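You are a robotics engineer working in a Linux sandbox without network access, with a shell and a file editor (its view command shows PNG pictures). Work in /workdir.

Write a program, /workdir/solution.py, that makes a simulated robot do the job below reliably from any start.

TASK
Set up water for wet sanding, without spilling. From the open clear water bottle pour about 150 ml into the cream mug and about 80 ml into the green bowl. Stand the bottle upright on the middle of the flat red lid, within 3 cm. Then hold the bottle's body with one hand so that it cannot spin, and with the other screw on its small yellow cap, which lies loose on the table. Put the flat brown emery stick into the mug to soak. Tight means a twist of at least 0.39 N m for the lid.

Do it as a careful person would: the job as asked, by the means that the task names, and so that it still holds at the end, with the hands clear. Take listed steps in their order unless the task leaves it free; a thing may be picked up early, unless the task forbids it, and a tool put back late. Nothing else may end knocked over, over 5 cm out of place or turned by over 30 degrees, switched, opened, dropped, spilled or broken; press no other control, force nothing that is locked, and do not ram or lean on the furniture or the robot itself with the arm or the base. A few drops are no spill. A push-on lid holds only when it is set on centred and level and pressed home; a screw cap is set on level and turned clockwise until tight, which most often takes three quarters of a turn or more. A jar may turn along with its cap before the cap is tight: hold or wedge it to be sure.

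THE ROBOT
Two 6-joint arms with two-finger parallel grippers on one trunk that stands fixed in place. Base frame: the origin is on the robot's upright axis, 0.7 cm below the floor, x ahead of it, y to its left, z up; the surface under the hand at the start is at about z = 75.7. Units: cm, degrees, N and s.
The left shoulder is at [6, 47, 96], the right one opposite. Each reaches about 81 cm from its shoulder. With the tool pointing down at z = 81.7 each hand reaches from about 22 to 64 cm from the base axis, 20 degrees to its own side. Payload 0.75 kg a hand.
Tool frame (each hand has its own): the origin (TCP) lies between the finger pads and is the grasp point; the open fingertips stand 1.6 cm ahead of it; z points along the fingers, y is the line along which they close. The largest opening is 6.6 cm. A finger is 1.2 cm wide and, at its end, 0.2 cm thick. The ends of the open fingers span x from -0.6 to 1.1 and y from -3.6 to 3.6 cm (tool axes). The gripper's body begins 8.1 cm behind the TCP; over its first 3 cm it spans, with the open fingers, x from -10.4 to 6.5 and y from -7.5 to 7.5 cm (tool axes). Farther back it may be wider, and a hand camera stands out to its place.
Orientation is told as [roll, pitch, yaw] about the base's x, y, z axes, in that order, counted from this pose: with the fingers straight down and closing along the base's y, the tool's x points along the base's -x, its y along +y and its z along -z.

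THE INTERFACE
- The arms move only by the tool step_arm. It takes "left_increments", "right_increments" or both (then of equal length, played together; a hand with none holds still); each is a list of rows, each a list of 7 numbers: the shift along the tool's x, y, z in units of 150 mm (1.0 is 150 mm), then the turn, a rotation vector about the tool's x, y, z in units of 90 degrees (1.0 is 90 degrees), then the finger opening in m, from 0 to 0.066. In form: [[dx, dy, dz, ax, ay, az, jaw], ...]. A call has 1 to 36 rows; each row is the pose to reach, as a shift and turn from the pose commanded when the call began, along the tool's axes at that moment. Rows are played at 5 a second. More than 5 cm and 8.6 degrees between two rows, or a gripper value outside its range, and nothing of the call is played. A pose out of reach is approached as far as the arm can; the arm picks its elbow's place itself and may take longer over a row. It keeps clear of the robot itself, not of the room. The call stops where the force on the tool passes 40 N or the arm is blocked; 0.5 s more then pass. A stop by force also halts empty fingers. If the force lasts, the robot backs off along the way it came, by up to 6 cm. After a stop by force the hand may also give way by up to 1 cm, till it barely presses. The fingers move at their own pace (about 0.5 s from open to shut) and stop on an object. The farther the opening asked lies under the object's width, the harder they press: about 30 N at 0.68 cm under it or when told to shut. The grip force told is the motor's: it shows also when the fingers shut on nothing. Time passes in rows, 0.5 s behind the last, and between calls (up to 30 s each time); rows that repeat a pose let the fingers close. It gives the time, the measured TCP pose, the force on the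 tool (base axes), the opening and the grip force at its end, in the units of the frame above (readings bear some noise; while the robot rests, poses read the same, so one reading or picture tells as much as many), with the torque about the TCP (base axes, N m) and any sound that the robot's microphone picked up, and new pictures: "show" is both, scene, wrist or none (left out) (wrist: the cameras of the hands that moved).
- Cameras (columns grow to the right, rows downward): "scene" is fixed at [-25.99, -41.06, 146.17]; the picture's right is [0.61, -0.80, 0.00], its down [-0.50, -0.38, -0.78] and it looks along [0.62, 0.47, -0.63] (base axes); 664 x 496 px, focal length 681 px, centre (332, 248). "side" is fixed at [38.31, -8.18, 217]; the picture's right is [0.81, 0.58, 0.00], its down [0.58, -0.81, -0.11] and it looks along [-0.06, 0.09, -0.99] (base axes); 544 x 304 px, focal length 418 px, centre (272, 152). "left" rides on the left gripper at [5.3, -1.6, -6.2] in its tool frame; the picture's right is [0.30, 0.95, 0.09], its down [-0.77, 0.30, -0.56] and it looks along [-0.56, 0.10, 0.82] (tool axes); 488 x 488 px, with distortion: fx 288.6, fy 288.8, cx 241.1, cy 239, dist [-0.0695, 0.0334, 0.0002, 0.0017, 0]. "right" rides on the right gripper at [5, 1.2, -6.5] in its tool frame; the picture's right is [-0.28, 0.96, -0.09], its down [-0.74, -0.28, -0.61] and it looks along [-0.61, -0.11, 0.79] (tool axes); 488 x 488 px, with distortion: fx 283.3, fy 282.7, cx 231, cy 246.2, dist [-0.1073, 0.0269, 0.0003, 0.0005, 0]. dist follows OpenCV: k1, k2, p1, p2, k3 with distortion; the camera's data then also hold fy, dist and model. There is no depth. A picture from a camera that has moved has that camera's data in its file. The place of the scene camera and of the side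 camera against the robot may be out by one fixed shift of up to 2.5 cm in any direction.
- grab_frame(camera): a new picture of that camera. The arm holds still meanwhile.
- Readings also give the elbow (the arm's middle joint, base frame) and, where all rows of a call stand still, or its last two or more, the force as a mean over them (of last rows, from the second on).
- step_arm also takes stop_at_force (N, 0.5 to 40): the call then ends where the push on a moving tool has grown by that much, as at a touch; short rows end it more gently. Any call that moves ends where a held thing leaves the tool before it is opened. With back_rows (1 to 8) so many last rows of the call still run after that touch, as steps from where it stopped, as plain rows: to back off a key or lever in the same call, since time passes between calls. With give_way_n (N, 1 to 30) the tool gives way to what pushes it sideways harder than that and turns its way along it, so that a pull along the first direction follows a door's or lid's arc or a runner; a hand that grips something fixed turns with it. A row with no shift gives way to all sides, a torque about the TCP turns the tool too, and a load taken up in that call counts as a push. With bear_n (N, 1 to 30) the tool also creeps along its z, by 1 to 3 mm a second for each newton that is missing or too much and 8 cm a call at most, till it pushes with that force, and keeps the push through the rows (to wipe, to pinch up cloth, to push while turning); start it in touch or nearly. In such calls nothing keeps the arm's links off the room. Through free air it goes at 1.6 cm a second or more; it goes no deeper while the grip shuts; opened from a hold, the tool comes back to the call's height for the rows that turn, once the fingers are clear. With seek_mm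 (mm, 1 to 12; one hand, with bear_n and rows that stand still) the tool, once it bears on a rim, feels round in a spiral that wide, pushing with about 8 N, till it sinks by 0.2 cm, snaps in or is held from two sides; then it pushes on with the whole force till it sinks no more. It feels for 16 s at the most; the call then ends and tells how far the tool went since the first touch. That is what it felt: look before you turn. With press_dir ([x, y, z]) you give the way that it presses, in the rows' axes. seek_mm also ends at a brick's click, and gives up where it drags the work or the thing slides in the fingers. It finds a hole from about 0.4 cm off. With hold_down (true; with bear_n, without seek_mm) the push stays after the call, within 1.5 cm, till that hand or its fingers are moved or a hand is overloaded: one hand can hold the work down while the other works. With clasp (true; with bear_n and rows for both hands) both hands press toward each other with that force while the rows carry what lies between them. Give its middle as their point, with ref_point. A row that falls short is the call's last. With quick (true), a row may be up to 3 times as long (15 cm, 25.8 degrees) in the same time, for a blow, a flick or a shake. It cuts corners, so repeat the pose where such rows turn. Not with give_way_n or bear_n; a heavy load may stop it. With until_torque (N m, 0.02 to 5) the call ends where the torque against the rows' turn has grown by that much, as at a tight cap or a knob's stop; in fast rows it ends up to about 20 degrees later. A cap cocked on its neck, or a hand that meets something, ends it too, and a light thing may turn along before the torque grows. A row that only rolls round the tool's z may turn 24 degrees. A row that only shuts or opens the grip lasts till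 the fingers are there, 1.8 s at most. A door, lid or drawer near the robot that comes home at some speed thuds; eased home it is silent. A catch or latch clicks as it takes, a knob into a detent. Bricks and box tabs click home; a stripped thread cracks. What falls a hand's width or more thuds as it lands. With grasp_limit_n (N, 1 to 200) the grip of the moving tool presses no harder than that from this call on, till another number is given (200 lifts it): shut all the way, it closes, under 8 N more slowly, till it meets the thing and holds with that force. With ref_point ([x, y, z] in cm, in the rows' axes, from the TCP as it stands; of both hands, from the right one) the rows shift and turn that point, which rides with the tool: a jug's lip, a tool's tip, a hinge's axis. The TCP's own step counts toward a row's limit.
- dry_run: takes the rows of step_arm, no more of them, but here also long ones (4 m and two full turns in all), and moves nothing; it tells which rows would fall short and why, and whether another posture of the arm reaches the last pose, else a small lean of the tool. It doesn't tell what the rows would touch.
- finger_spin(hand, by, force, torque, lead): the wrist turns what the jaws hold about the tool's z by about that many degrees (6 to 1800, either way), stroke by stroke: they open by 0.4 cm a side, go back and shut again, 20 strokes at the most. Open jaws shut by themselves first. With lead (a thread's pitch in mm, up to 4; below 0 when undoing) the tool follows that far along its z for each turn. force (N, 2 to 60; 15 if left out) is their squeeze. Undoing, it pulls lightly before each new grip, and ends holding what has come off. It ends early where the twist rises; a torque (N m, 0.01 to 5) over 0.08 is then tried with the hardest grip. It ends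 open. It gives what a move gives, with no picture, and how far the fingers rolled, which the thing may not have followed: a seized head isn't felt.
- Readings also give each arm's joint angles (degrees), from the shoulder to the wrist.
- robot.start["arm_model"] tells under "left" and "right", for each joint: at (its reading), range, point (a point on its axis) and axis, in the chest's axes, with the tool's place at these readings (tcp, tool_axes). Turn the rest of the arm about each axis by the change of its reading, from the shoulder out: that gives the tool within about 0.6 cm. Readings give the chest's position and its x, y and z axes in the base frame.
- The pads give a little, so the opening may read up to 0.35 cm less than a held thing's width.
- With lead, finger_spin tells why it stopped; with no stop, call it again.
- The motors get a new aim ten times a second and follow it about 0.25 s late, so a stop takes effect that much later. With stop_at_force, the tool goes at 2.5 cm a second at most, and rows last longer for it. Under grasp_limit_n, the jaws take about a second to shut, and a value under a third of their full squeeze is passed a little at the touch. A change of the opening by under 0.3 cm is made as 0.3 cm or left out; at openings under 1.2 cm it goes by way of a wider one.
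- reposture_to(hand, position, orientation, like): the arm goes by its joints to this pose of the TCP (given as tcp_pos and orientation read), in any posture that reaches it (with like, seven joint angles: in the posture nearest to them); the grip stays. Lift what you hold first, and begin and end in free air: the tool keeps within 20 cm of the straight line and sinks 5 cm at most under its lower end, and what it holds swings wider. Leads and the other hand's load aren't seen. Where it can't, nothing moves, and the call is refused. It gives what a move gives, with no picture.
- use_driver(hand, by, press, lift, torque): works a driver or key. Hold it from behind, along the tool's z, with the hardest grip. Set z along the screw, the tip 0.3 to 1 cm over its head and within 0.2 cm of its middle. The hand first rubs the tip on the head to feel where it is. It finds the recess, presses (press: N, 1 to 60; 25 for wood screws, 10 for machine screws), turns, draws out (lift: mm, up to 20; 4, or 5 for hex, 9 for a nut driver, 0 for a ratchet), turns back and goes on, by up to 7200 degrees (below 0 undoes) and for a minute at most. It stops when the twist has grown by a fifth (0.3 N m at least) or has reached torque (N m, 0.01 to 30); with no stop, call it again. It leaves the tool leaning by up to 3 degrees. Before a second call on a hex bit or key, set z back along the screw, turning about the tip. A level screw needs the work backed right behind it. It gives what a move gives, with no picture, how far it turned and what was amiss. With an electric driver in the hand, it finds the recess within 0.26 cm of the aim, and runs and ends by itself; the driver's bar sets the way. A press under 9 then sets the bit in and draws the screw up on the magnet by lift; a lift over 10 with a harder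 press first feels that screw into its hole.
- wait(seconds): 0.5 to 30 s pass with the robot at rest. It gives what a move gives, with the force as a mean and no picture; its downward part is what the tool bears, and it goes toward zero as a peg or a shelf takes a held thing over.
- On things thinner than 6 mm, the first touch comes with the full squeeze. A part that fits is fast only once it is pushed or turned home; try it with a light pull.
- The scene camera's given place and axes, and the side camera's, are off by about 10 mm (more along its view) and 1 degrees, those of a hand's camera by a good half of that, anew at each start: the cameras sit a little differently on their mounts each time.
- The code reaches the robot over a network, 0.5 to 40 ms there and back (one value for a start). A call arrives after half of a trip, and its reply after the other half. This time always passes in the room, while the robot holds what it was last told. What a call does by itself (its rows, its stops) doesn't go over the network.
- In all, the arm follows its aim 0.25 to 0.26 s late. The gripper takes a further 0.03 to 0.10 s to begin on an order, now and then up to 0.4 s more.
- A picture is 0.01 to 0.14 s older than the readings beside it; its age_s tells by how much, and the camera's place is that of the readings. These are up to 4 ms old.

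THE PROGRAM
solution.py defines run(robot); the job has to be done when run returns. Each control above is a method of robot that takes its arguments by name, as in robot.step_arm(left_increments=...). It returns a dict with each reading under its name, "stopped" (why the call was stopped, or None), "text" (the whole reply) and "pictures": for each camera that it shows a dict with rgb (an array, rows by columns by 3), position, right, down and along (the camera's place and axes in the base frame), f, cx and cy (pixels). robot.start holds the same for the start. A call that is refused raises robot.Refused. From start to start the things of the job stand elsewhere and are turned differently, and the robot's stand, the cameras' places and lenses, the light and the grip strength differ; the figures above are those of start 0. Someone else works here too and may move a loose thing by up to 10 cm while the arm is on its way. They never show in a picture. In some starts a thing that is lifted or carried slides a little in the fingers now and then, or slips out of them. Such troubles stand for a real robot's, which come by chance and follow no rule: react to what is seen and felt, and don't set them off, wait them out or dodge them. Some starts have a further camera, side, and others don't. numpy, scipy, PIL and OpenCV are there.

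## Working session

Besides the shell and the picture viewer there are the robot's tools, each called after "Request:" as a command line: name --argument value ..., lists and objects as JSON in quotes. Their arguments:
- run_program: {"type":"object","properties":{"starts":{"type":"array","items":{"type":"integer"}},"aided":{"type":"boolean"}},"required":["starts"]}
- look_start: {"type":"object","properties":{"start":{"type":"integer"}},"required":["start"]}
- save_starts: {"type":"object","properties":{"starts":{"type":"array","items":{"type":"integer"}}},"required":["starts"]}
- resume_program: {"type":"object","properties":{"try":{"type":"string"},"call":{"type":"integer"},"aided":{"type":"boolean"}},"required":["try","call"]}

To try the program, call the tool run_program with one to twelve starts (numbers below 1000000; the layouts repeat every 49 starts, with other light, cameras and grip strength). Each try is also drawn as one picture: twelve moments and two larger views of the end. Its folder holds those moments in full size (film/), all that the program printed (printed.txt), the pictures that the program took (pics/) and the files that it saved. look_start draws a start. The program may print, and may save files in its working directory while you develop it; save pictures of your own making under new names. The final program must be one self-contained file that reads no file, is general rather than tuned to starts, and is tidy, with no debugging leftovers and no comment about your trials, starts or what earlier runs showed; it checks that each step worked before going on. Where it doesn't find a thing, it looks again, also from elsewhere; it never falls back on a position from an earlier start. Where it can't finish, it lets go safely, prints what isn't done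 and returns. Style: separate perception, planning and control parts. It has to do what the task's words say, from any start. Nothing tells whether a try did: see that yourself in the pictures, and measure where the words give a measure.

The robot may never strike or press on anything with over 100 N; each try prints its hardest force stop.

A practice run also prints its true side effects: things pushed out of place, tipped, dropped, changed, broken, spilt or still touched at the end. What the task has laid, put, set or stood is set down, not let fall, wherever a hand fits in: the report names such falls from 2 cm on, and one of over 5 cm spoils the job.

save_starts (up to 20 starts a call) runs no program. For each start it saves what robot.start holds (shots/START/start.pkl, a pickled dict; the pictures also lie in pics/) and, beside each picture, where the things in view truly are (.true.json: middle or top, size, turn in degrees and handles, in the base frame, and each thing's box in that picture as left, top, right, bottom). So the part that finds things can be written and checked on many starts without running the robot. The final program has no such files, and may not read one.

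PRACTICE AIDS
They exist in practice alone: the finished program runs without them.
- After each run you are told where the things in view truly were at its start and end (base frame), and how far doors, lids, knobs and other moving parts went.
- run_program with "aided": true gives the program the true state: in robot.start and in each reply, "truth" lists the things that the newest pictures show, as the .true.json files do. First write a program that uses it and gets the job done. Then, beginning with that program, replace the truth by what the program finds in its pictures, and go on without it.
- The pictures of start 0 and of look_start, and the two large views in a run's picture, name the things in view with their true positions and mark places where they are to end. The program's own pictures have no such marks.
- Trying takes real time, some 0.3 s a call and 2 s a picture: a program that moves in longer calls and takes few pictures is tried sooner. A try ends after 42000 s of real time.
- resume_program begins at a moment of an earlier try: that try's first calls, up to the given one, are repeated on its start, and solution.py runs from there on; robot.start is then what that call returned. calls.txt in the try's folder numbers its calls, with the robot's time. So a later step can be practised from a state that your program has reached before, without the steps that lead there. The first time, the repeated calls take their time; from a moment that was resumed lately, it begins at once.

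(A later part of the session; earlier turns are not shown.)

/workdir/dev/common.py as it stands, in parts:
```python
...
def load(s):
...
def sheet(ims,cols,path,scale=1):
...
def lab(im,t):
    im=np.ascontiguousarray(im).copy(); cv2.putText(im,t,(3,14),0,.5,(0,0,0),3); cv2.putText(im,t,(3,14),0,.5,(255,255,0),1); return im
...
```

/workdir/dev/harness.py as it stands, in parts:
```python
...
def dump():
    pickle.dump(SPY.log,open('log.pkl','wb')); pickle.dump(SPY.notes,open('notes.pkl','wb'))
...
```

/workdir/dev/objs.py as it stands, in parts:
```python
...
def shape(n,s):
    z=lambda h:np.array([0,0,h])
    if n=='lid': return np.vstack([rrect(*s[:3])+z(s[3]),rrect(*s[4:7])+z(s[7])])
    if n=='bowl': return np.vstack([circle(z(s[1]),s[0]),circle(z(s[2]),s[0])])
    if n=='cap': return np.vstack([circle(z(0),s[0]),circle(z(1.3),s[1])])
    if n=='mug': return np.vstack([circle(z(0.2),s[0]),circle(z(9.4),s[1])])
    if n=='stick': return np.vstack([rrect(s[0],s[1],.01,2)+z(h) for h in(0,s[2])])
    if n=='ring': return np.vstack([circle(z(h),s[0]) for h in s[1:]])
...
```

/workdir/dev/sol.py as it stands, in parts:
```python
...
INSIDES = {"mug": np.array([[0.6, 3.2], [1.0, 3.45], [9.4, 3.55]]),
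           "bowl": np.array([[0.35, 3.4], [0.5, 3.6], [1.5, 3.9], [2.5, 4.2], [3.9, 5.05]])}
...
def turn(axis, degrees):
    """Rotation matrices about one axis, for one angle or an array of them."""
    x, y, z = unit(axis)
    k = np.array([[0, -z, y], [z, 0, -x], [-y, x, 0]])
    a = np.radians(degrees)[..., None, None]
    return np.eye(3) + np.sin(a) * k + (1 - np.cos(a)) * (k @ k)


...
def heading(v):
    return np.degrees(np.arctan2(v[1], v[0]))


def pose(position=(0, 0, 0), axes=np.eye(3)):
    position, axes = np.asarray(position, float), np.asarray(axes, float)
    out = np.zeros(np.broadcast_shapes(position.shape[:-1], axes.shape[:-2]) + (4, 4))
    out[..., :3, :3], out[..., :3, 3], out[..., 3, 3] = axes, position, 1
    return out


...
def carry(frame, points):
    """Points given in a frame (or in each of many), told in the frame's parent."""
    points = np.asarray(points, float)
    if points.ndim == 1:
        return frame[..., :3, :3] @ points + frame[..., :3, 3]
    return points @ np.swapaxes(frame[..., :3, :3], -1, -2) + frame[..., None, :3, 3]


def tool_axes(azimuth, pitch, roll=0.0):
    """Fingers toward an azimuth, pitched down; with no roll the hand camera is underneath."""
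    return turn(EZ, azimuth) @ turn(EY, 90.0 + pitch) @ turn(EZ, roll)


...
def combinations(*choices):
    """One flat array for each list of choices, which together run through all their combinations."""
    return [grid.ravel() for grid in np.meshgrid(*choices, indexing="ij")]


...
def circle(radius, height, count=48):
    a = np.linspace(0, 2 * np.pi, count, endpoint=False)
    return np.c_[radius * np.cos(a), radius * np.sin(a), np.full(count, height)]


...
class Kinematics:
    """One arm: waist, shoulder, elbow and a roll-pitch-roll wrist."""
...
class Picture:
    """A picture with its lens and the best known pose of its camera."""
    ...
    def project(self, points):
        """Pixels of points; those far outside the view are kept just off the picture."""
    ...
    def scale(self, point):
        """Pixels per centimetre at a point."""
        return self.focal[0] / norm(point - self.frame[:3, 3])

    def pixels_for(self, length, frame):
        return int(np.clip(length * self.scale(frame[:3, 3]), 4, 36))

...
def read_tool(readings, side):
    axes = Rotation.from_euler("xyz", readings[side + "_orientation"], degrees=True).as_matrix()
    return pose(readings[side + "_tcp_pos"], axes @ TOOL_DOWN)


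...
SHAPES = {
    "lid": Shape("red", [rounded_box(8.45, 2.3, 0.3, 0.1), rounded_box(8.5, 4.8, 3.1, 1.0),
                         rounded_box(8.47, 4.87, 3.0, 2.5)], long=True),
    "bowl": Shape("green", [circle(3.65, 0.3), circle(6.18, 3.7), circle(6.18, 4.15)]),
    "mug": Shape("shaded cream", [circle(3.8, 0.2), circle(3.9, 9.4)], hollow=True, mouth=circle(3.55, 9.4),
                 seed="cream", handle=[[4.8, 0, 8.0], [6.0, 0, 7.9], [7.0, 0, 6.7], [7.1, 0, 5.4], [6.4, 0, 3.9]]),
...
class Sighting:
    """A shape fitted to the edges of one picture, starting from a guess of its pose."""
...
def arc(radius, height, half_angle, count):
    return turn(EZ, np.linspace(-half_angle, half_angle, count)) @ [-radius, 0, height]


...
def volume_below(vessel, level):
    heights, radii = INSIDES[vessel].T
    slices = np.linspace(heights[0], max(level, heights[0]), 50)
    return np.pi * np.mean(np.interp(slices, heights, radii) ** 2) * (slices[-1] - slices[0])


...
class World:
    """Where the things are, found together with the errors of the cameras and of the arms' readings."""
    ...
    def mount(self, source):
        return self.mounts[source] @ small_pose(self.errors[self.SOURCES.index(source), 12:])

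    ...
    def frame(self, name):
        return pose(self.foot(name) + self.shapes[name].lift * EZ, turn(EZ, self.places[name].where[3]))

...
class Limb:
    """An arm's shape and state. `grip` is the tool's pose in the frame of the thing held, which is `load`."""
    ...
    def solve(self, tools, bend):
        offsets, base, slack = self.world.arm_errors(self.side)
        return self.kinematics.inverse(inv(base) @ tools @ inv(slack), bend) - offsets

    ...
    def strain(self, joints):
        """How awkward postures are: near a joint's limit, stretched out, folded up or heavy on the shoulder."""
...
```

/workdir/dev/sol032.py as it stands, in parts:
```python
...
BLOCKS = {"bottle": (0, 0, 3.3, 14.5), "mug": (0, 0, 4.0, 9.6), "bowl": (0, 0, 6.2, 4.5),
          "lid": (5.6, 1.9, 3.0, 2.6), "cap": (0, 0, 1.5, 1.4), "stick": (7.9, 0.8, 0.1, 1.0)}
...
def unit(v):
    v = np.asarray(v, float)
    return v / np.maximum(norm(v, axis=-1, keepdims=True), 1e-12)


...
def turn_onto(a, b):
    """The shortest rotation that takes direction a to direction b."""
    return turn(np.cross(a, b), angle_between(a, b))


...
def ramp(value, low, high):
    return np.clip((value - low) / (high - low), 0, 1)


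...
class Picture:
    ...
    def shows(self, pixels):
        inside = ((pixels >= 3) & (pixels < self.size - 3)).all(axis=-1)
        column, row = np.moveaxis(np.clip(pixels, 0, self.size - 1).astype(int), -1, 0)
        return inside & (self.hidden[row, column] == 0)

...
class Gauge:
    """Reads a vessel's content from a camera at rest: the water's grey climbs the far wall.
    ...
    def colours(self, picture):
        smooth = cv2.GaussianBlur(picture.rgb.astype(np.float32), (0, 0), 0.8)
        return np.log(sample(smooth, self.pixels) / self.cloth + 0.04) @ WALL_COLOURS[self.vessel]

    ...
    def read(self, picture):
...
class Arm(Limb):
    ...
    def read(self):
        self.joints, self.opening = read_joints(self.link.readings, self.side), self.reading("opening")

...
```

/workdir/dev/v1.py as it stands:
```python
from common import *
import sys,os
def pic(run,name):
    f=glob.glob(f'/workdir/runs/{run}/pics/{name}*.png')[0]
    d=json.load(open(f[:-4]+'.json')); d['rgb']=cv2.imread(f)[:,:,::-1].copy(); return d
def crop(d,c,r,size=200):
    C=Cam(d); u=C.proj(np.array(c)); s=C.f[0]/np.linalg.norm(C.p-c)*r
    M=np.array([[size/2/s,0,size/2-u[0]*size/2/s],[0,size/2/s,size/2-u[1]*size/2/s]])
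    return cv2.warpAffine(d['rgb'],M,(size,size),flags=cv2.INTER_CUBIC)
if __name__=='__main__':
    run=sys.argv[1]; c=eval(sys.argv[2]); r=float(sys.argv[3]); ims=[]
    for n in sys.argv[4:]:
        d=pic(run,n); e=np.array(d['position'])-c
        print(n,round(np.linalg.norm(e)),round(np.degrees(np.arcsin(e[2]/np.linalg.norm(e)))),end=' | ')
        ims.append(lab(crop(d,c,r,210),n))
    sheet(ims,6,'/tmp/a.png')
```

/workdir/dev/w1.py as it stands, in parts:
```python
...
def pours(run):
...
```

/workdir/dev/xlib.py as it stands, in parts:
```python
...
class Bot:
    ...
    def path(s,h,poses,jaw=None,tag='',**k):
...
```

View /tmp/a.png

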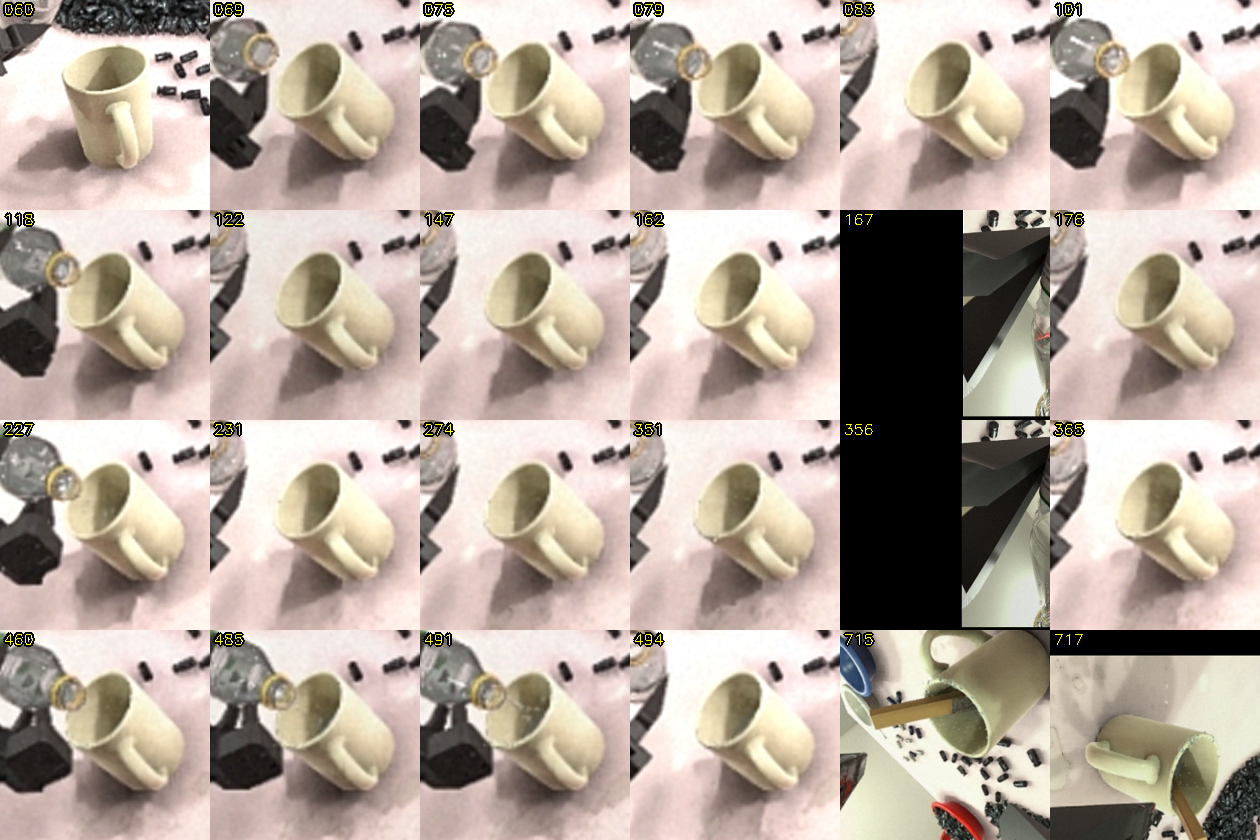

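```bash
cd /workdir/dev; cat > v2.py <<'E'
# independent look at the final level: fit the mug in a close picture, draw volume rings on the far wall
from v1 import *
import sol as S
def picture(run,name,jaw=6.6,cloth=None):
    d=pic(run,name); f=glob.glob(f'/workdir/runs/{run}/pics/{name}*.png')[0]; src=f.split('_')[-1][:-4]
    return S.Picture(src,d,{src+'_joint angles':[0]*7,src+'_opening':jaw},cloth)
def fit(p,v,mid):
    sh=S.SHAPES[v]; best=None
    for dx in (0,-1.5,1.5):
      for dy in (0,-1.5,1.5):
        g=S.pose(np.array(mid)+[dx,dy,0]); s=S.Sighting(p,sh,g,p.pixels_for(2.5,g))
        if best is None or s.cover>best.cover: best=s
    return best
def level_of(v,ml):
    H=np.arange(0.3,9.4,.02); return np.interp(ml,[S.volume_below(v,h) for h in H],H)
def view(run,name,v,mid,size=420,mls=(100,150,200)):
    p=picture(run,name); s=fit(p,v,mid); F=s.frame@S.pose(-S.SHAPES[v].lift*S.EZ)
    c=S.carry(F,np.array([0,0,{'mug':8,'bowl':3}[v]])); u=p.project(c); r=p.scale(c)*{'mug':6,'bowl':7.5}[v]
    M=np.array([[size/2/r,0,size/2-u[0]*size/2/r],[0,size/2/r,size/2-u[1]*size/2/r]])
    im=cv2.warpAffine(p.rgb,M,(size,size),flags=cv2.INTER_CUBIC); eye=S.carry(np.linalg.inv(F),p.frame[:3,3])
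    for ml,col in zip(mls,((0,0,255),(255,0,0),(255,0,255))):
        h=level_of(v,ml); P=S.arc(np.interp(h,*S.INSIDES[v].T),h,70,12)@S.turn(S.EZ,-S.heading(eye))
        for q in p.project(S.carry(F,P)): cv2.circle(im,tuple(np.round(M@[*q,1]).astype(int)),1,col,-1)
    top=S.INSIDES[v][-1]
    for q in p.project(S.carry(F,S.circle(top[1],top[0],24))): cv2.circle(im,tuple(np.round(M@[*q,1]).astype(int)),1,(0,255,255),-1)
    return lab(im,f'{run[-3:]} {name} c{s.cover:.2f}')
if __name__=='__main__':
    run=sys.argv[1]; sheet([view(run,n,sys.argv[2],eval(sys.argv[3])) for n in sys.argv[4:]],3,'/tmp/a.png')
E
python3 v2.py 033_start332 mug '[53.3,42.9,80.6]' 699 705 715 717 707 039
```

```text
(no output)
```

View /tmp/a.png

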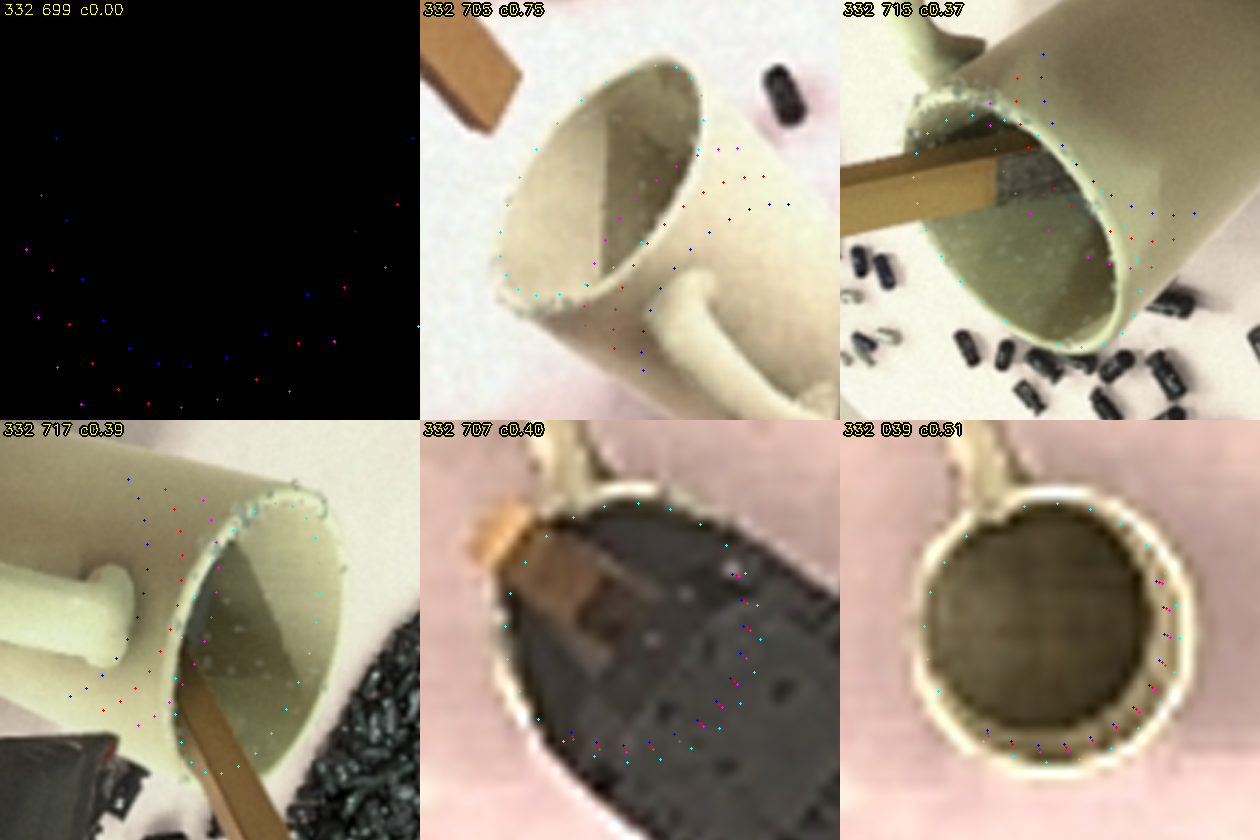

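```bash
cd /workdir/dev; cat > v3.py <<'E'
# rebuild the pours of a run from its pictures alone
from v2 import *
import re
def names(run): return sorted(os.path.basename(p)[:-4] for p in glob.glob(f'/workdir/runs/{run}/pics/*.png'))
def groups(run):
    G=[]; last=None
    for n in names(run):
        src=n.split('_')[1]
        if src not in('left','right'): last=None; continue
        pos=np.array(json.load(open(f'/workdir/runs/{run}/pics/{n}.json'))['position'])
        if last is not None and last[0]==src and np.linalg.norm(last[1]-pos)<0.3: G[-1].append(n)
        else: G.append([n])
        last=(src,pos)
    return [g for g in G if len(g)>8]
def cloth(run,src):
    own=[n for n in names(run) if n.endswith(src)][:6]
    return np.median([S.unit(picture(run,n).cloth) for n in own],axis=0)
def pour(run,g,v,mid):
    c=cloth(run,g[0].split('_')[1]); P=[picture(run,n,cloth=c) for n in g]
    s=fit(P[0],v,mid); 
    # put the camera where the fit says, keeping the vessel upright at its true place
    F=P[0].frame.copy(); ray=s.frame[:3,3]-F[:3,3]; true=np.array(mid)-F[:3,3]
    F[:3,:3]=S.turn_onto(ray,true)@F[:3,:3]; F[:3,3]=np.array(mid)-S.unit(true)*np.linalg.norm(ray)
    for p in P: p.frame=F
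    return P,np.array(mid)-S.SHAPES[v].lift*S.EZ
if __name__=='__main__':
    run=sys.argv[1]; mid=eval(sys.argv[2]); ims=[]
    for g in groups(run)[:-1]:
        P,foot=pour(run,g,'mug',mid); G=S.Gauge('mug',foot,P[0],0); rows=[]
        print(g[0],len(g),'scale',P[0].scale(foot),'lowest seen',S.volume_below('mug',G.heights[G.seen.sum(1)>10][0]))
        for n,p in zip(g[1:],P[1:]):
            blur=1.5/np.median(S.norm(np.diff(G.pixels,axis=0),axis=-1))
            rises=S.ndimage.gaussian_filter1d(G.colours(p)-G.before,blur,axis=0,order=1)*3.5*blur
            e=np.ma.median(np.ma.masked_array(rises,~G.seen),axis=1).filled(0)*S.ramp(G.seen.sum(1),6,14)
            print(f'{n[:3]}:{S.volume_below("mug",G.heights[e.argmax()]):.0f}/{e.max()*1000:.0f}',end=' '); rows.append(e)
        print(); ims.append(np.array(rows).T[::-1])
    im=np.hstack(ims); cv2.imwrite('/tmp/a.png',cv2.resize(np.clip(128+im*2000,0,255).astype(np.uint8),None,fx=6,fy=2,interpolation=cv2.INTER_NEAREST))
E
python3 v3.py 033_start332 '[53.3,42.9,80.6]'; cp /tmp/a.png /tmp/b.png; python3 v3.py 033_start306 '[64.5,-48.1,80.7]'; python3 -c "
import cv2,numpy as np
cv2.imwrite('/tmp/a.png',np.hstack([cv2.imread('/tmp/b.png'),cv2.imread('/tmp/a.png')]))"
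```

```text
065_right 47 scale 3.7280132250094407 lowest seen 106.9200745135134
069:162/14 071:168/11 073:133/21 075:134/18 077:126/16 079:169/24 083:146/13 084:156/17 085:156/14 088:141/15 090:126/10 093:111/14 095:142/18 097:140/14 099:116/23 101:145/25 103:111/17 105:124/13 107:146/15 110:137/20 112:278/15 114:148/18 116:132/22 118:154/23 122:121/12 123:144/12 124:119/22 127:153/16 129:127/23 131:119/28 133:140/24 135:145/30 138:148/19 140:137/31 142:140/30 144:154/20 147:266/9 148:171/12 149:154/14 153:134/21 155:131/20 157:126/26 159:163/21 162:158/24 163:160/13 164:172/13 
176_right 86 scale 3.762058289059377 lowest seen 108.05863685022159
179:111/12 181:126/20 184:122/17 186:296/17 188:121/22 190:116/25 192:297/14 194:114/23 196:125/16 198:117/20 200:126/24 202:116/22 204:126/17 206:119/25 209:117/25 211:116/32 213:121/10 215:119/24 217:186/12 219:292/16 221:123/21 223:119/26 225:224/12 227:178/25 231:117/16 232:124/15 233:202/13 236:199/17 238:114/9 240:127/21 242:256/10 244:303/14 246:302/11 248:121/23 250:139/13 252:302/14 254:124/14 257:200/14 259:291/14 261:195/19 263:300/19 265:199/17 267:200/17 269:199/17 271:205/23 274:206/14 275:192/11 276:201/18 280:115/11 282:116/16 284:123/17 286:121/11 288:200/12 290:123/14 292:129/13 294:123/20 296:202/14 298:122/18 300:129/19 302:203/14 304:221/16 306:201/24 309:303/16 311:303/23 313:202/17 315:206/14 317:185/17 319:184/16 321:210/19 323:192/21 325:184/18 327:192/16 329:190/29 332:194/15 333:197/18 334:202/13 338:209/9 340:298/12 342:206/8 344:192/13 346:303/12 348:206/24 351:194/12 352:222/13 353:199/19 
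365_right 65 scale 3.6808681440234428 lowest seen 105.78195074984464
368:146/15 370:118/36 372:124/38 374:121/28 376:118/31 378:129/29 380:138/30 382:130/23 385:124/21 387:118/27 389:145/31 391:124/32 393:130/28 395:145/29 397:175/20 399:118/22 401:124/30 403:130/30 405:113/31 407:118/30 409:118/32 411:118/34 413:116/26 415:124/47 417:124/32 419:118/42 421:118/51 424:113/40 426:117/41 428:122/53 430:124/46 432:124/38 434:118/50 436:124/50 438:123/43 440:124/61 442:118/47 444:124/55 446:118/50 448:113/31 450:118/56 452:130/44 454:124/50 456:124/52 458:130/50 460:124/57 462:122/57 465:161/66 467:131/58 469:123/52 471:124/42 473:130/56 475:130/72 477:137/88 479:137/73 481:137/98 483:139/102 485:137/105 487:145/117 489:144/96 491:157/73 494:162/83 495:145/79 496:153/95 
085_left 36 scale 4.15361355778264 lowest seen 108.05863685022159
089:201/9 091:193/8 093:297/10 095:289/6 097:280/10 099:296/7 101:254/8 104:186/7 106:259/9 108:237/8 110:190/8 112:241/11 114:230/12 116:224/11 118:207/6 120:193/6 123:190/6 125:208/7 127:201/7 129:194/8 131:258/5 133:197/9 135:192/5 137:210/13 139:209/11 142:188/7 144:191/12 146:198/6 148:155/9 150:139/24 152:147/37 154:155/38 158:147/50 159:155/58 160:155/57 
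```

View /tmp/a.png

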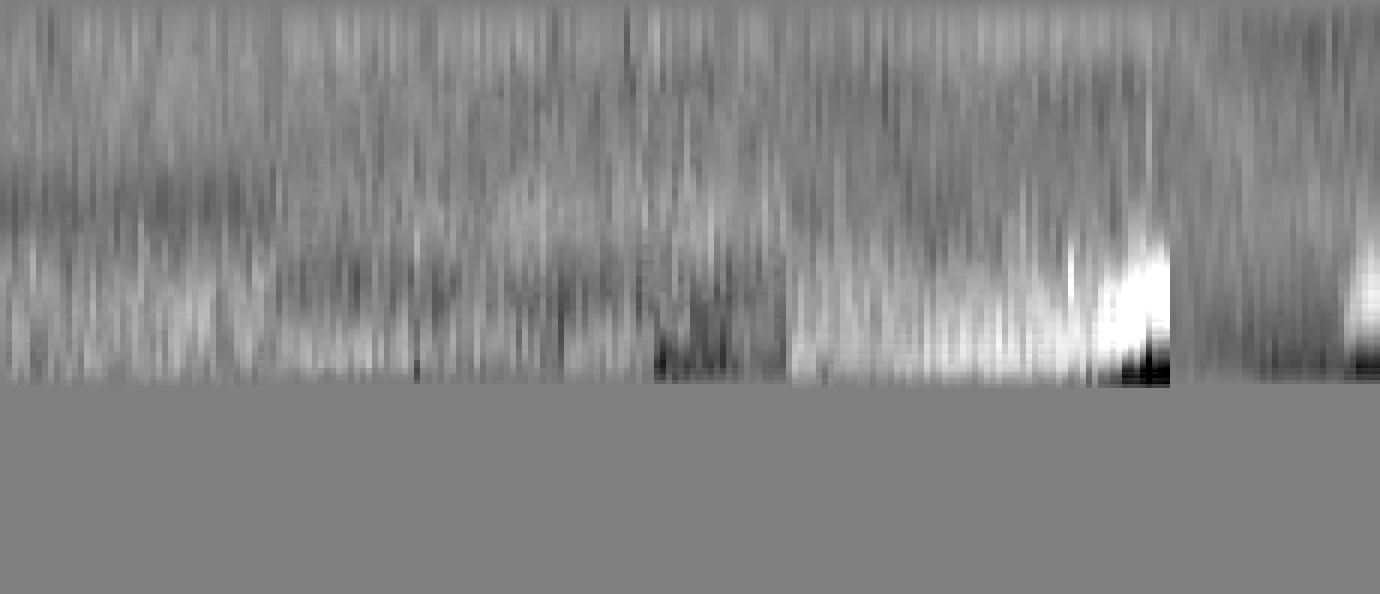

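```bash
cd /workdir/dev; cat > v4.py <<'E'
from v3 import *
MID={ # mug, bowl middles (true)
'032_start319':([42.8,29.6,80.1],[42.7,-12.0,77.6]),'032_start320':([35.5,28.7,78.8],[45.3,-13.9,76.3]),'032_start321':([36.7,16.7,79.2],[56.7,-0.3,76.7]),
'032_start322':([34.6,18.3,80.1],[47.6,-19.8,77.6]),'032_start323':([35.1,17.1,80.0],[44.5,-11.6,77.5]),'032_start324':([42.0,8.9,80.4],[46.3,-15.2,77.9]),
'032_start325':([31.6,20.1,79.7],[47.9,-15.0,77.2]),'032_start326':([40.1,28.4,79.8],[44.5,-11.2,77.3]),'032_start327':([39.4,12.4,78.8],[46.7,-12.5,76.3]),
'032_start328':([41.9,12.1,80.3],[48.8,-13.6,77.8]),'032_start329':([35.0,21.3,79.4],[46.7,-15.1,76.9]),'032_start330':([39.8,17.2,79.7],[47.2,-10.6,77.2]),
'033_start306':([64.5,-48.1,80.7],[57.7,-74.8,78.2]),'033_start331':([31.0,17.1,79.7],[43.8,-17.6,77.2]),'033_start332':([53.3,42.9,80.6],[57.7,13.0,78.1]),
'033_start333':([35.4,24.0,79.8],[51.4,-10.2,77.3]),'033_start334':([35.6,16.8,80.2],[45.0,-23.0,77.7]),'033_start335':([39.3,31.4,80.1],[45.8,-10.0,77.6]),
'033_start336':([28.5,18.2,78.8],[50.6,-13.5,76.3]),'033_start337':([45.9,21.8,79.6],[48.5,-19.7,77.1]),'033_start338':([38.8,20.6,80.0],[47.1,-15.8,77.5]),
'033_start339':([25.9,19.5,78.9],[49.4,-14.5,76.4]),'033_start341':([41.1,26.5,79.2],[45.5,-8.4,76.7]),'033_start342':([43.5,15.9,80.1],[46.3,-17.5,77.6])}
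def edges(G,p):
    blur=1.5/np.median(S.norm(np.diff(G.pixels,axis=0),axis=-1))
    rises=S.ndimage.gaussian_filter1d(G.colours(p)-G.before,blur,axis=0,order=1)*3.5*blur
    seen=G.seen&p.shows(G.pixels)
    return np.ma.median(np.ma.masked_array(rises,~seen),axis=1).filled(0)*S.ramp(seen.sum(1),6,14)
if __name__=='__main__':
    import w1
    D={}
    for run,mids in MID.items():
        gs=groups(run)
        for k,g in enumerate(gs):
            v='bowl' if k==len(gs)-1 else 'mug'
            P,foot=pour(run,g,v,mids[v=='bowl']); D[(run[-3:],v,k)]=(P,foot)
    for d in sorted(glob.glob('/workdir/runs/03[01]_*')+glob.glob('/workdir/runs/020_*')):
        r=d.split('/')[-1]; r=f"{int(r[:3])}_{r.split('start')[1]}"
        try:
            for v,(P,foot,note) in w1.pours(r).items(): D[(r,v,0)]=(P,foot)
        except Exception as e: print(r,repr(e))
    for P,_ in D.values():
        for p in P: p.tints={}; p.state=None
    pickle.dump(D,open('/tmp/pours.pkl','wb'))
    for v in('mug','bowl'):
      for key,(P,foot) in sorted(D.items(),key=lambda kv:kv[1][0][0].scale(kv[1][1])):
        if key[1]!=v: continue
        G=S.Gauge(v,foot,P[0],0); E=np.array([edges(G,p) for p in P[1:]]); e=P[0].frame[:3,3]-foot-[0,0,S.BLOCKS[v][3]]
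        print(key,len(P),f'd {np.linalg.norm(e):.0f} el {np.degrees(np.arcsin(e[2]/np.linalg.norm(e))):.0f} scale {P[0].scale(G.frame[:3,3]):.1f} low {S.volume_below(v,G.heights[G.seen.sum(1)>10][0]):.0f} noise {E[:5].max()*1000:.0f} signal {np.median(E[-3:].max(1))*1000:.0f} ml {np.median([S.volume_below(v,G.heights[x.argmax()]) for x in E[-3:]]):.0f}')
E
time python3 v4.py
```

```text
bash: 13730 Killed                     python3 v4.py

real	2m36.671s
user	0m37.678s
sys	0m36.271s
```

```bash
cd /workdir/dev; rm -f /tmp/pours.pkl; free -g | head -2; python3 - <<'E'
import re
s=open('v4.py').read()
a=s.index("if __name__")
s=s[:a]+'''def small(P,foot,v):
    """keep only a window round the vessel"""
    u=P[0].project(foot+[0,0,4]); r=int(P[0].scale(foot)*10)+12
    x0,y0=np.maximum(u.astype(int)-r,0); x1,y1=np.minimum(u.astype(int)+r,488)
    for p in P:
        p.rgb=p.rgb[y0:y1,x0:x1].copy(); p.hidden=np.zeros(p.rgb.shape[:2],np.uint8); p.size=np.array(p.rgb.shape[1::-1]); p.centre=p.centre-[x0,y0]; p.tints={}; p.state=None
    for p in P[1:]: p.hidden=P[0].hidden
    return P,foot
def each(v=None):
    for f in sorted(glob.glob('/tmp/pours/*.pkl')):
        key=tuple(os.path.basename(f)[:-4].split('-'))
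        if v in(None,key[1]): yield key,*pickle.load(open(f,'rb'))
if __name__=='__main__':
    import w1
    os.makedirs('/tmp/pours',exist_ok=True); run=sys.argv[1]
    if run in MID:
        gs=groups(run)
        for k,g in enumerate(gs):
            v='bowl' if k==len(gs)-1 else 'mug'
            pickle.dump(small(*pour(run,g,v,MID[run][v=='bowl']),v),open(f'/tmp/pours/{run[1:3]}_{run[-3:]}-{v}-{k}.pkl','wb'))
    else:
        r=f"{int(run[:3])}_{run.split('start')[1]}"
        for v,(P,foot,note) in w1.pours(r).items(): pickle.dump(small(P,foot,v),open(f'/tmp/pours/{r}-{v}-0.pkl','wb'))
'''
open('v4.py','w').write(s)
E
cat > v5.py <<'E'
from v4 import *
for v in('mug','bowl'):
    out=[]
    for key,P,foot in each(v):
        G=S.Gauge(v,foot,P[0],0); E=np.array([edges(G,p) for p in P[1:6]+P[-3:]]); e=P[0].frame[:3,3]-foot-[0,0,S.BLOCKS[v][3]]
        sc=P[0].scale(G.frame[:3,3])
        out.append((sc,f'{key[0]} n{len(P)} d{np.linalg.norm(e):.0f} el{np.degrees(np.arcsin(e[2]/np.linalg.norm(e))):.0f} sc{sc:.1f} low{S.volume_below(v,G.heights[G.seen.sum(1)>10][0]):.0f} N{E[:5].max()*1000:.0f} S{np.median(E[-3:].max(1))*1000:.0f} ml{np.median([S.volume_below(v,G.heights[x.argmax()]) for x in E[-3:]]):.0f}'))
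    print(v); print('\n'.join(t for _,t in sorted(out)))
E
time (ls ../runs | grep '^03[0-3]_\|^020_' | xargs -P2 -n1 python3 v4.py 2>&1 | tail -3); python3 v5.py
```

```text
               total        used        free      shared  buff/cache   available
Mem:               3           0           3           0           0           3
mug
30_159 n4 d73 el39 sc3.2 low118 N64 S64 ml180
20_110 n4 d73 el39 sc3.8 low119 N62 S57 ml163
33_332 n65 d62 el40 sc3.9 low106 N38 S83 ml153
33_332 n47 d61 el40 sc3.9 low107 N21 S13 ml160
33_332 n86 d61 el40 sc4.0 low108 N22 S13 ml199
20_108 n4 d61 el39 sc4.2 low118 N105 S103 ml155
33_306 n36 d71 el40 sc4.3 low108 N10 S57 ml155
30_217 n4 d37 el50 sc6.5 low0 N151 S150 ml144
20_168 n4 d37 el50 sc7.0 low1 N137 S136 ml152
20_122 n4 d37 el50 sc7.1 low0 N153 S151 ml149
33_335 n43 d30 el49 sc8.0 low2 N16 S138 ml133
31_307 n4 d26 el56 sc8.1 low0 N181 S180 ml148
33_341 n48 d30 el53 sc8.2 low0 N13 S128 ml144
31_298 n4 d31 el56 sc8.4 low0 N161 S160 ml149
20_144 n4 d26 el56 sc8.5 low0 N159 S149 ml154
20_152 n4 d26 el50 sc8.5 low0 N153 S150 ml154
32_326 n53 d26 el51 sc8.7 low0 N16 S136 ml173
30_193 n4 d26 el56 sc9.1 low0 N157 S155 ml152
30_201 n4 d26 el50 sc9.2 low0 N140 S140 ml158
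33_339 n46 d22 el52 sc9.2 low0 N10 S133 ml161
31_312 n4 d22 el55 sc9.4 low0 N149 S146 ml149
32_319 n38 d30 el46 sc9.5 low25 N23 S121 ml152
31_308 n4 d22 el57 sc9.6 low0 N170 S162 ml142
20_115 n4 d26 el50 sc9.7 low0 N178 S177 ml153
33_331 n47 d22 el57 sc9.9 low0 N6 S122 ml149
20_107 n4 d22 el56 sc10.0 low0 N153 S151 ml150
33_337 n49 d22 el52 sc10.0 low0 N17 S127 ml146
32_320 n46 d22 el46 sc10.0 low6 N11 S134 ml161
31_301 n4 d22 el56 sc10.2 low0 N166 S166 ml150
30_207 n4 d22 el56 sc10.3 low0 N166 S165 ml153
30_192 n4 d22 el56 sc10.5 low0 N156 S154 ml154
20_158 n4 d22 el57 sc10.5 low0 N179 S178 ml153
33_342 n41 d22 el53 sc10.5 low0 N8 S133 ml175
31_295 n4 d22 el56 sc10.6 low0 N152 S151 ml152
31_297 n4 d22 el56 sc10.7 low0 N165 S165 ml149
31_314 n4 d22 el56 sc10.8 low0 N149 S146 ml155
33_334 n44 d21 el59 sc10.8 low0 N15 S92 ml157
32_327 n49 d22 el57 sc11.0 low0 N8 S125 ml158
30_202 n4 d22 el56 sc11.2 low0 N134 S131 ml153
33_333 n47 d22 el57 sc11.2 low0 N8 S168 ml157
30_219 n4 d22 el56 sc11.3 low0 N127 S122 ml150
20_149 n4 d22 el50 sc11.3 low0 N127 S123 ml152
32_323 n40 d22 el52 sc11.4 low0 N9 S160 ml156
32_322 n39 d22 el59 sc11.5 low0 N7 S172 ml145
33_336 n55 d22 el58 sc11.6 low0 N8 S153 ml152
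32_328 n51 d22 el57 sc11.6 low0 N7 S145 ml155
32_321 n55 d22 el55 sc11.7 low0 N12 S139 ml163
20_153 n4 d22 el56 sc11.7 low0 N141 S138 ml145
32_329 n42 d22 el56 sc11.8 low0 N22 S136 ml142
32_324 n43 d22 el54 sc11.8 low0 N7 S125 ml150
31_309 n4 d22 el56 sc11.8 low0 N216 S214 ml148
33_338 n44 d21 el58 sc12.1 low0 N14 S129 ml141
31_310 n4 d22 el56 sc12.2 low0 N152 S149 ml156
31_294 n4 d22 el56 sc12.4 low0 N143 S142 ml145
32_325 n49 d21 el54 sc12.5 low0 N9 S79 ml147
31_316 n4 d22 el56 sc12.5 low0 N132 S128 ml152
32_330 n44 d22 el55 sc13.1 low0 N20 S160 ml163
bowl
30_159 n4 d85 el30 sc2.8 low0 N125 S125 ml82
20_110 n7 d85 el30 sc3.3 low0 N167 S167 ml79
33_306 n46 d84 el30 sc3.8 low0 N4 S143 ml74
30_201 n4 d31 el50 sc7.7 low0 N132 S131 ml74
20_108 n4 d31 el56 sc8.3 low0 N172 S171 ml84
32_322 n31 d31 el51 sc8.3 low0 N13 S118 ml84
20_149 n7 d31 el56 sc9.1 low0 N180 S168 ml73
33_332 n31 d26 el50 sc9.2 low0 N12 S112 ml76
33_334 n25 d26 el57 sc9.3 low0 N5 S163 ml79
20_152 n4 d26 el56 sc9.6 low0 N156 S152 ml80
30_217 n4 d22 el57 sc9.9 low0 N178 S174 ml74
32_328 n27 d22 el57 sc10.1 low0 N4 S132 ml84
31_312 n4 d22 el57 sc10.1 low0 N153 S150 ml80
31_307 n4 d22 el56 sc10.3 low0 N181 S180 ml76
31_308 n4 d22 el56 sc10.4 low0 N135 S134 ml80
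30_192 n4 d22 el56 sc10.4 low0 N130 S129 ml76
31_301 n4 d22 el56 sc10.5 low0 N160 S158 ml88
31_297 n4 d22 el56 sc10.5 low0 N153 S151 ml77
30_219 n4 d26 el56 sc10.6 low0 N162 S154 ml84
31_314 n4 d22 el56 sc10.6 low0 N182 S179 ml87
32_326 n30 d22 el54 sc10.6 low0 N10 S147 ml97
33_342 n38 d23 el54 sc10.7 low0 N7 S149 ml76
33_335 n29 d22 el56 sc10.8 low0 N4 S194 ml85
20_107 n7 d22 el56 sc10.8 low0 N118 S115 ml74
31_309 n4 d22 el56 sc10.9 low0 N159 S158 ml82
32_329 n34 d22 el58 sc10.9 low0 N4 S144 ml79
32_320 n30 d22 el57 sc10.9 low0 N9 S151 ml82
33_331 n27 d22 el57 sc11.0 low0 N3 S188 ml80
30_207 n4 d22 el56 sc11.2 low0 N210 S208 ml79
20_144 n4 d22 el56 sc11.3 low0 N214 S214 ml84
20_158 n4 d22 el56 sc11.5 low0 N144 S143 ml77
31_295 n4 d22 el57 sc11.5 low0 N152 S149 ml80
33_337 n34 d22 el57 sc11.7 low0 N6 S169 ml80
33_338 n24 d22 el57 sc11.7 low0 N4 S170 ml84
33_341 n26 d22 el55 sc11.7 low0 N38 S186 ml88
33_333 n31 d22 el54 sc11.7 low0 N3 S124 ml101
31_294 n4 d22 el57 sc11.8 low0 N152 S150 ml80
20_168 n4 d22 el56 sc11.8 low0 N109 S109 ml76
31_310 n4 d22 el56 sc11.9 low0 N142 S141 ml82
31_298 n4 d22 el57 sc11.9 low0 N142 S137 ml85
20_122 n4 d22 el56 sc12.0 low0 N174 S147 ml85
20_115 n4 d22 el56 sc12.1 low0 N120 S119 ml74
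30_202 n7 d22 el56 sc12.2 low0 N170 S167 ml74
33_336 n30 d22 el55 sc12.2 low0 N4 S132 ml88
32_327 n30 d22 el56 sc12.3 low0 N4 S180 ml84
30_193 n4 d22 el57 sc12.4 low0 N234 S229 ml77
32_325 n27 d22 el55 sc12.4 low0 N9 S169 ml79
32_324 n31 d22 el58 sc12.7 low0 N4 S155 ml85
32_319 n27 d22 el55 sc12.7 low0 N11 S184 ml92
32_323 n33 d22 el58 sc12.7 low0 N10 S125 ml79
32_330 n37 d22 el54 sc12.8 low0 N4 S124 ml93
20_153 n4 d22 el56 sc12.9 low0 N175 S175 ml74
32_321 n34 d22 el57 sc13.0 low0 N6 S110 ml84
33_339 n27 d22 el58 sc13.5 low0 N8 S150 ml79
31_316 n4 d22 el56 sc13.7 low0 N160 S159 ml87
real	0m49.956s
user	1m13.369s
sys	0m10.370s
```

```bash
cd /workdir/dev; cat mq.sh mk.sh; sed -n 1,30p ed.py; cat > v6.py <<'E'
from common import *
import sol as S, w1
from numpy.linalg import inv,norm
for lay,mug,side in ((12,[64.5,-48.1,76],'left'),(38,[53.3,42.9,76],'right'),(10,None,None)):
    st,tr,_=load(lay)
    if mug is None: mug=[*tr['mug']['centre'][:2],76]; side='left' if mug[1]<0 else 'right'
    W=S.World({h:S.Kinematics(h,st) for h in S.MIRROR})
    for h in S.MIRROR: W.mounts[h]=inv(S.read_tool(st,h))@S.Picture(h,st['pictures'][h],st).frame
    L=S.Limb(side,W); t=np.array(mug)+[0,0,9.6]
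    print(lay,mug,side,'dist',norm(t-L.kinematics.shoulder).round())
    for aim in ([0,-.3,1],[0,0,1],[0,.3,1]):
        line=[]
        for el in (39,42,44,46,48,50,53):
            d,az,roll=S.combinations(np.arange(50,95,3),np.arange(0,360,5),np.arange(0,360,10))
            axes=S.tool_axes(az,el+0*az,roll); eyes=S.pose(t-axes[...,2]*d[:,None],axes)
            tools=eyes@inv(W.mount(side)@S.pose(axes=S.turn_onto(S.EZ,aim)))
            q=np.concatenate([L.solve(tools,b) for b in(-1,1)]); c=L.strain(q)+.15*(np.tile(d,2)-60); i=c.argmin()
            line.append(f'{el}: c{c[i]:.1f} d{d[i%len(d)]} elb{q[i,2]:.0f} r{roll[i%len(d)]}' if c[i]<99 else f'{el}: -')
        print(' ',aim,' | '.join(line))
E
python3 v6.py; python3 -c "
import cv2,numpy as np
cv2.imwrite('/tmp/a.png',np.hstack([cv2.imread('/workdir/runs/033_start332/pics/485_right.png'),cv2.imread('/workdir/runs/033_start306/pics/152_left.png')]))"
```

```text
Q=1 python3 mock.py "$@" 2>&1 | grep -v '^ *$' | sed 's/<run_path>.Failed//; s/ pics [0-9]*//' | cut -c1-700
#!/bin/sh
python3 -c "
import glob
P=[open(f).read().strip('\n') for f in sorted(glob.glob('/workdir/src/*.py'))]
open('/workdir/dev/sol.py','w').write(P[0]+'\n\n'+'\n\n\n'.join(P[1:])+'\n')"
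[ -n "$1" ] && cat /workdir/dev/sol.py /workdir/dev/harness.py /workdir/dev/$1.py > /workdir/solution.py
exit 0
class F:
    def __init__(s,n):
        import glob; s.p=glob.glob(f'/workdir/src/{n}*')[0]; s.s=open(s.p).read()
    def __enter__(s): return s
    def __exit__(s,t,*a):
        if t is None: open(s.p,'w').write(s.s)
    def __call__(s,a,b,n=1):
        assert s.s.count(a)>=1,('missing',a)
        assert n==0 or s.s.count(a)==n,('count',s.s.count(a),a)
        s.s=s.s.replace(a,b)
    def span(s,a,z,b):
        i=s.s.index(a); j=s.s.index(z,i+1) if z else len(s.s); s.s=s.s[:i]+b+s.s[j:]
12 [64.5, -48.1, 76] left dist 112.0
  [0, -0.3, 1] 39: c1.7 d65 elb59 r270 | 42: c4.7 d74 elb48 r280 | 44: c12.0 d77 elb26 r270 | 46: - | 48: - | 50: - | 53: -
  [0, 0, 1] 39: c1.1 d65 elb65 r270 | 42: c2.8 d71 elb57 r270 | 44: c5.5 d74 elb44 r270 | 46: - | 48: - | 50: - | 53: -
  [0, 0.3, 1] 39: c1.3 d65 elb63 r260 | 42: c2.6 d71 elb59 r260 | 44: c4.2 d74 elb51 r270 | 46: c8.5 d77 elb35 r270 | 48: - | 50: - | 53: -
38 [53.3, 42.9, 76] right dist 102.0
  [0, -0.3, 1] 39: c-1.4 d50 elb71 r270 | 42: c-0.7 d53 elb65 r270 | 44: c0.3 d56 elb60 r270 | 46: c1.9 d59 elb51 r260 | 48: c5.6 d62 elb37 r260 | 50: - | 53: -
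  [0, 0, 1] 39: c-1.5 d50 elb74 r260 | 42: c-1.2 d50 elb65 r260 | 44: c-0.5 d53 elb63 r270 | 46: c0.4 d56 elb59 r260 | 48: c2.0 d59 elb51 r260 | 50: c5.4 d62 elb37 r260 | 53: -
  [0, 0.3, 1] 39: c-1.4 d50 elb71 r260 | 42: c-1.0 d50 elb63 r270 | 44: c-0.5 d53 elb63 r270 | 46: c0.2 d56 elb60 r270 | 48: c1.2 d59 elb56 r260 | 50: c3.2 d62 elb47 r260 | 53: -
10 [52.3, 49.2, 76] right dist 107.0
  [0, -0.3, 1] 39: c0.0 d56 elb62 r270 | 42: c1.7 d62 elb56 r270 | 44: c4.0 d68 elb47 r270 | 46: - | 48: - | 50: - | 53: -
  [0, 0, 1] 39: c-0.3 d56 elb66 r270 | 42: c0.8 d59 elb59 r270 | 44: c2.0 d65 elb56 r270 | 46: c4.4 d68 elb45 r270 | 48: - | 50: - | 53: -
  [0, 0.3, 1] 39: c-0.1 d56 elb63 r280 | 42: c0.8 d62 elb64 r280 | 44: c1.6 d65 elb60 r270 | 46: c3.2 d68 elb52 r270 | 48: c6.6 d71 elb38 r270 | 50: - | 53: -
```

View /tmp/a.png

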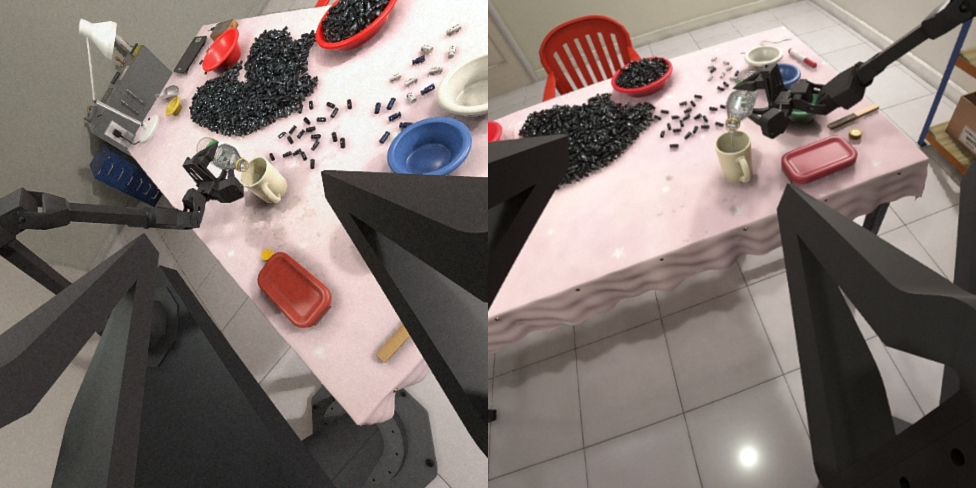

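```bash
cd /workdir/dev; ls ../runs/033_start306/pics/*.png | xargs -n1 basename | sed 's/.png//; s/_left/L/; s/_right/R/; s/_scene/S/; s/_side/D/' | tr '\n' ' ' | cut -c 600-; echo; sed -n 400,432p ../runs/033_start306/calls.txt | awk '{printf "%s:%s%s ",$1,$2,substr($4,1,1)}'; echo; python3 - <<'E'
from common import *
out=[]
for lay in range(49):
    st,tr,_=load(lay)
    if 'lid' not in tr: continue
    c=np.array(tr['lid']['centre'][:2]); d=sorted(np.linalg.norm(c-[6,y]) for y in(47,-47)); out.append((round(d[1]),round(d[0]),lay))
print(sorted(out)[-10:])
E
```

```text
 255L 257L 259L 262L 264L 266L 268L 270L 273L 274L 275L 279R 280S 281D 282S 283D 284S 285D 286S 287D 289L 290S 291D 300R 301S 302D 304R 305S 306D 308R 316R 317S 318D 319S 320D 321S 322D 323S 324D 326L 327S 328D 337R 338S 339D 342R 343S 344D 346R 354R 355S 356D 357S 358D 359S 360D 361S 362D 363S 364D 365S 366D 367S 368D 371L 372R 375L 376R 381L 382R 386R 387S 388D 390R 402L 403S 404D 406L 443R 444S 445D 446S 447D 448S 449D 450S 451D 453L 454S 455D 464R 465S 466D 469R 470S 471D 473R 482R 483S 484D 491R 493R 

400:449.2s 401:450.0s 402:451.3s 403:453.2s 404:454.7s 405:458.0s 406:462.8s 407:467.5s 408:467.5g 409:467.5g 410:467.5g 411:468.1g 412:468.1g 413:468.2g 414:468.2g 415:468.2g 416:468.2g 417:474.4s 418:474.4g 419:474.4g 420:474.4g 421:480.8s 422:482.5s 423:484.8s 424:486.1s 425:488.9s 426:491.0s 427:494.3s 428:496.2s 429:496.2g 430:496.3g 431:496.3g 432:498.4s 
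[(61, 44, 6), (61, 46, 44), (62, 41, 0), (63, 42, 28), (64, 51, 27), (66, 49, 5), (75, 50, 19), (77, 39, 38), (78, 46, 10), (113, 44, 12)]
```

```bash
cd /workdir/dev; python3 - <<'E'
from v1 import *
r='033_start306'
ims=[lab(cv2.resize(pic(r,n)['rgb'],(400,400),interpolation=cv2.INTER_AREA),n) for n in('279','300','316','337','443','464')]
sheet(ims,3,'/tmp/a.png')
E
```

```text
(no output)
```

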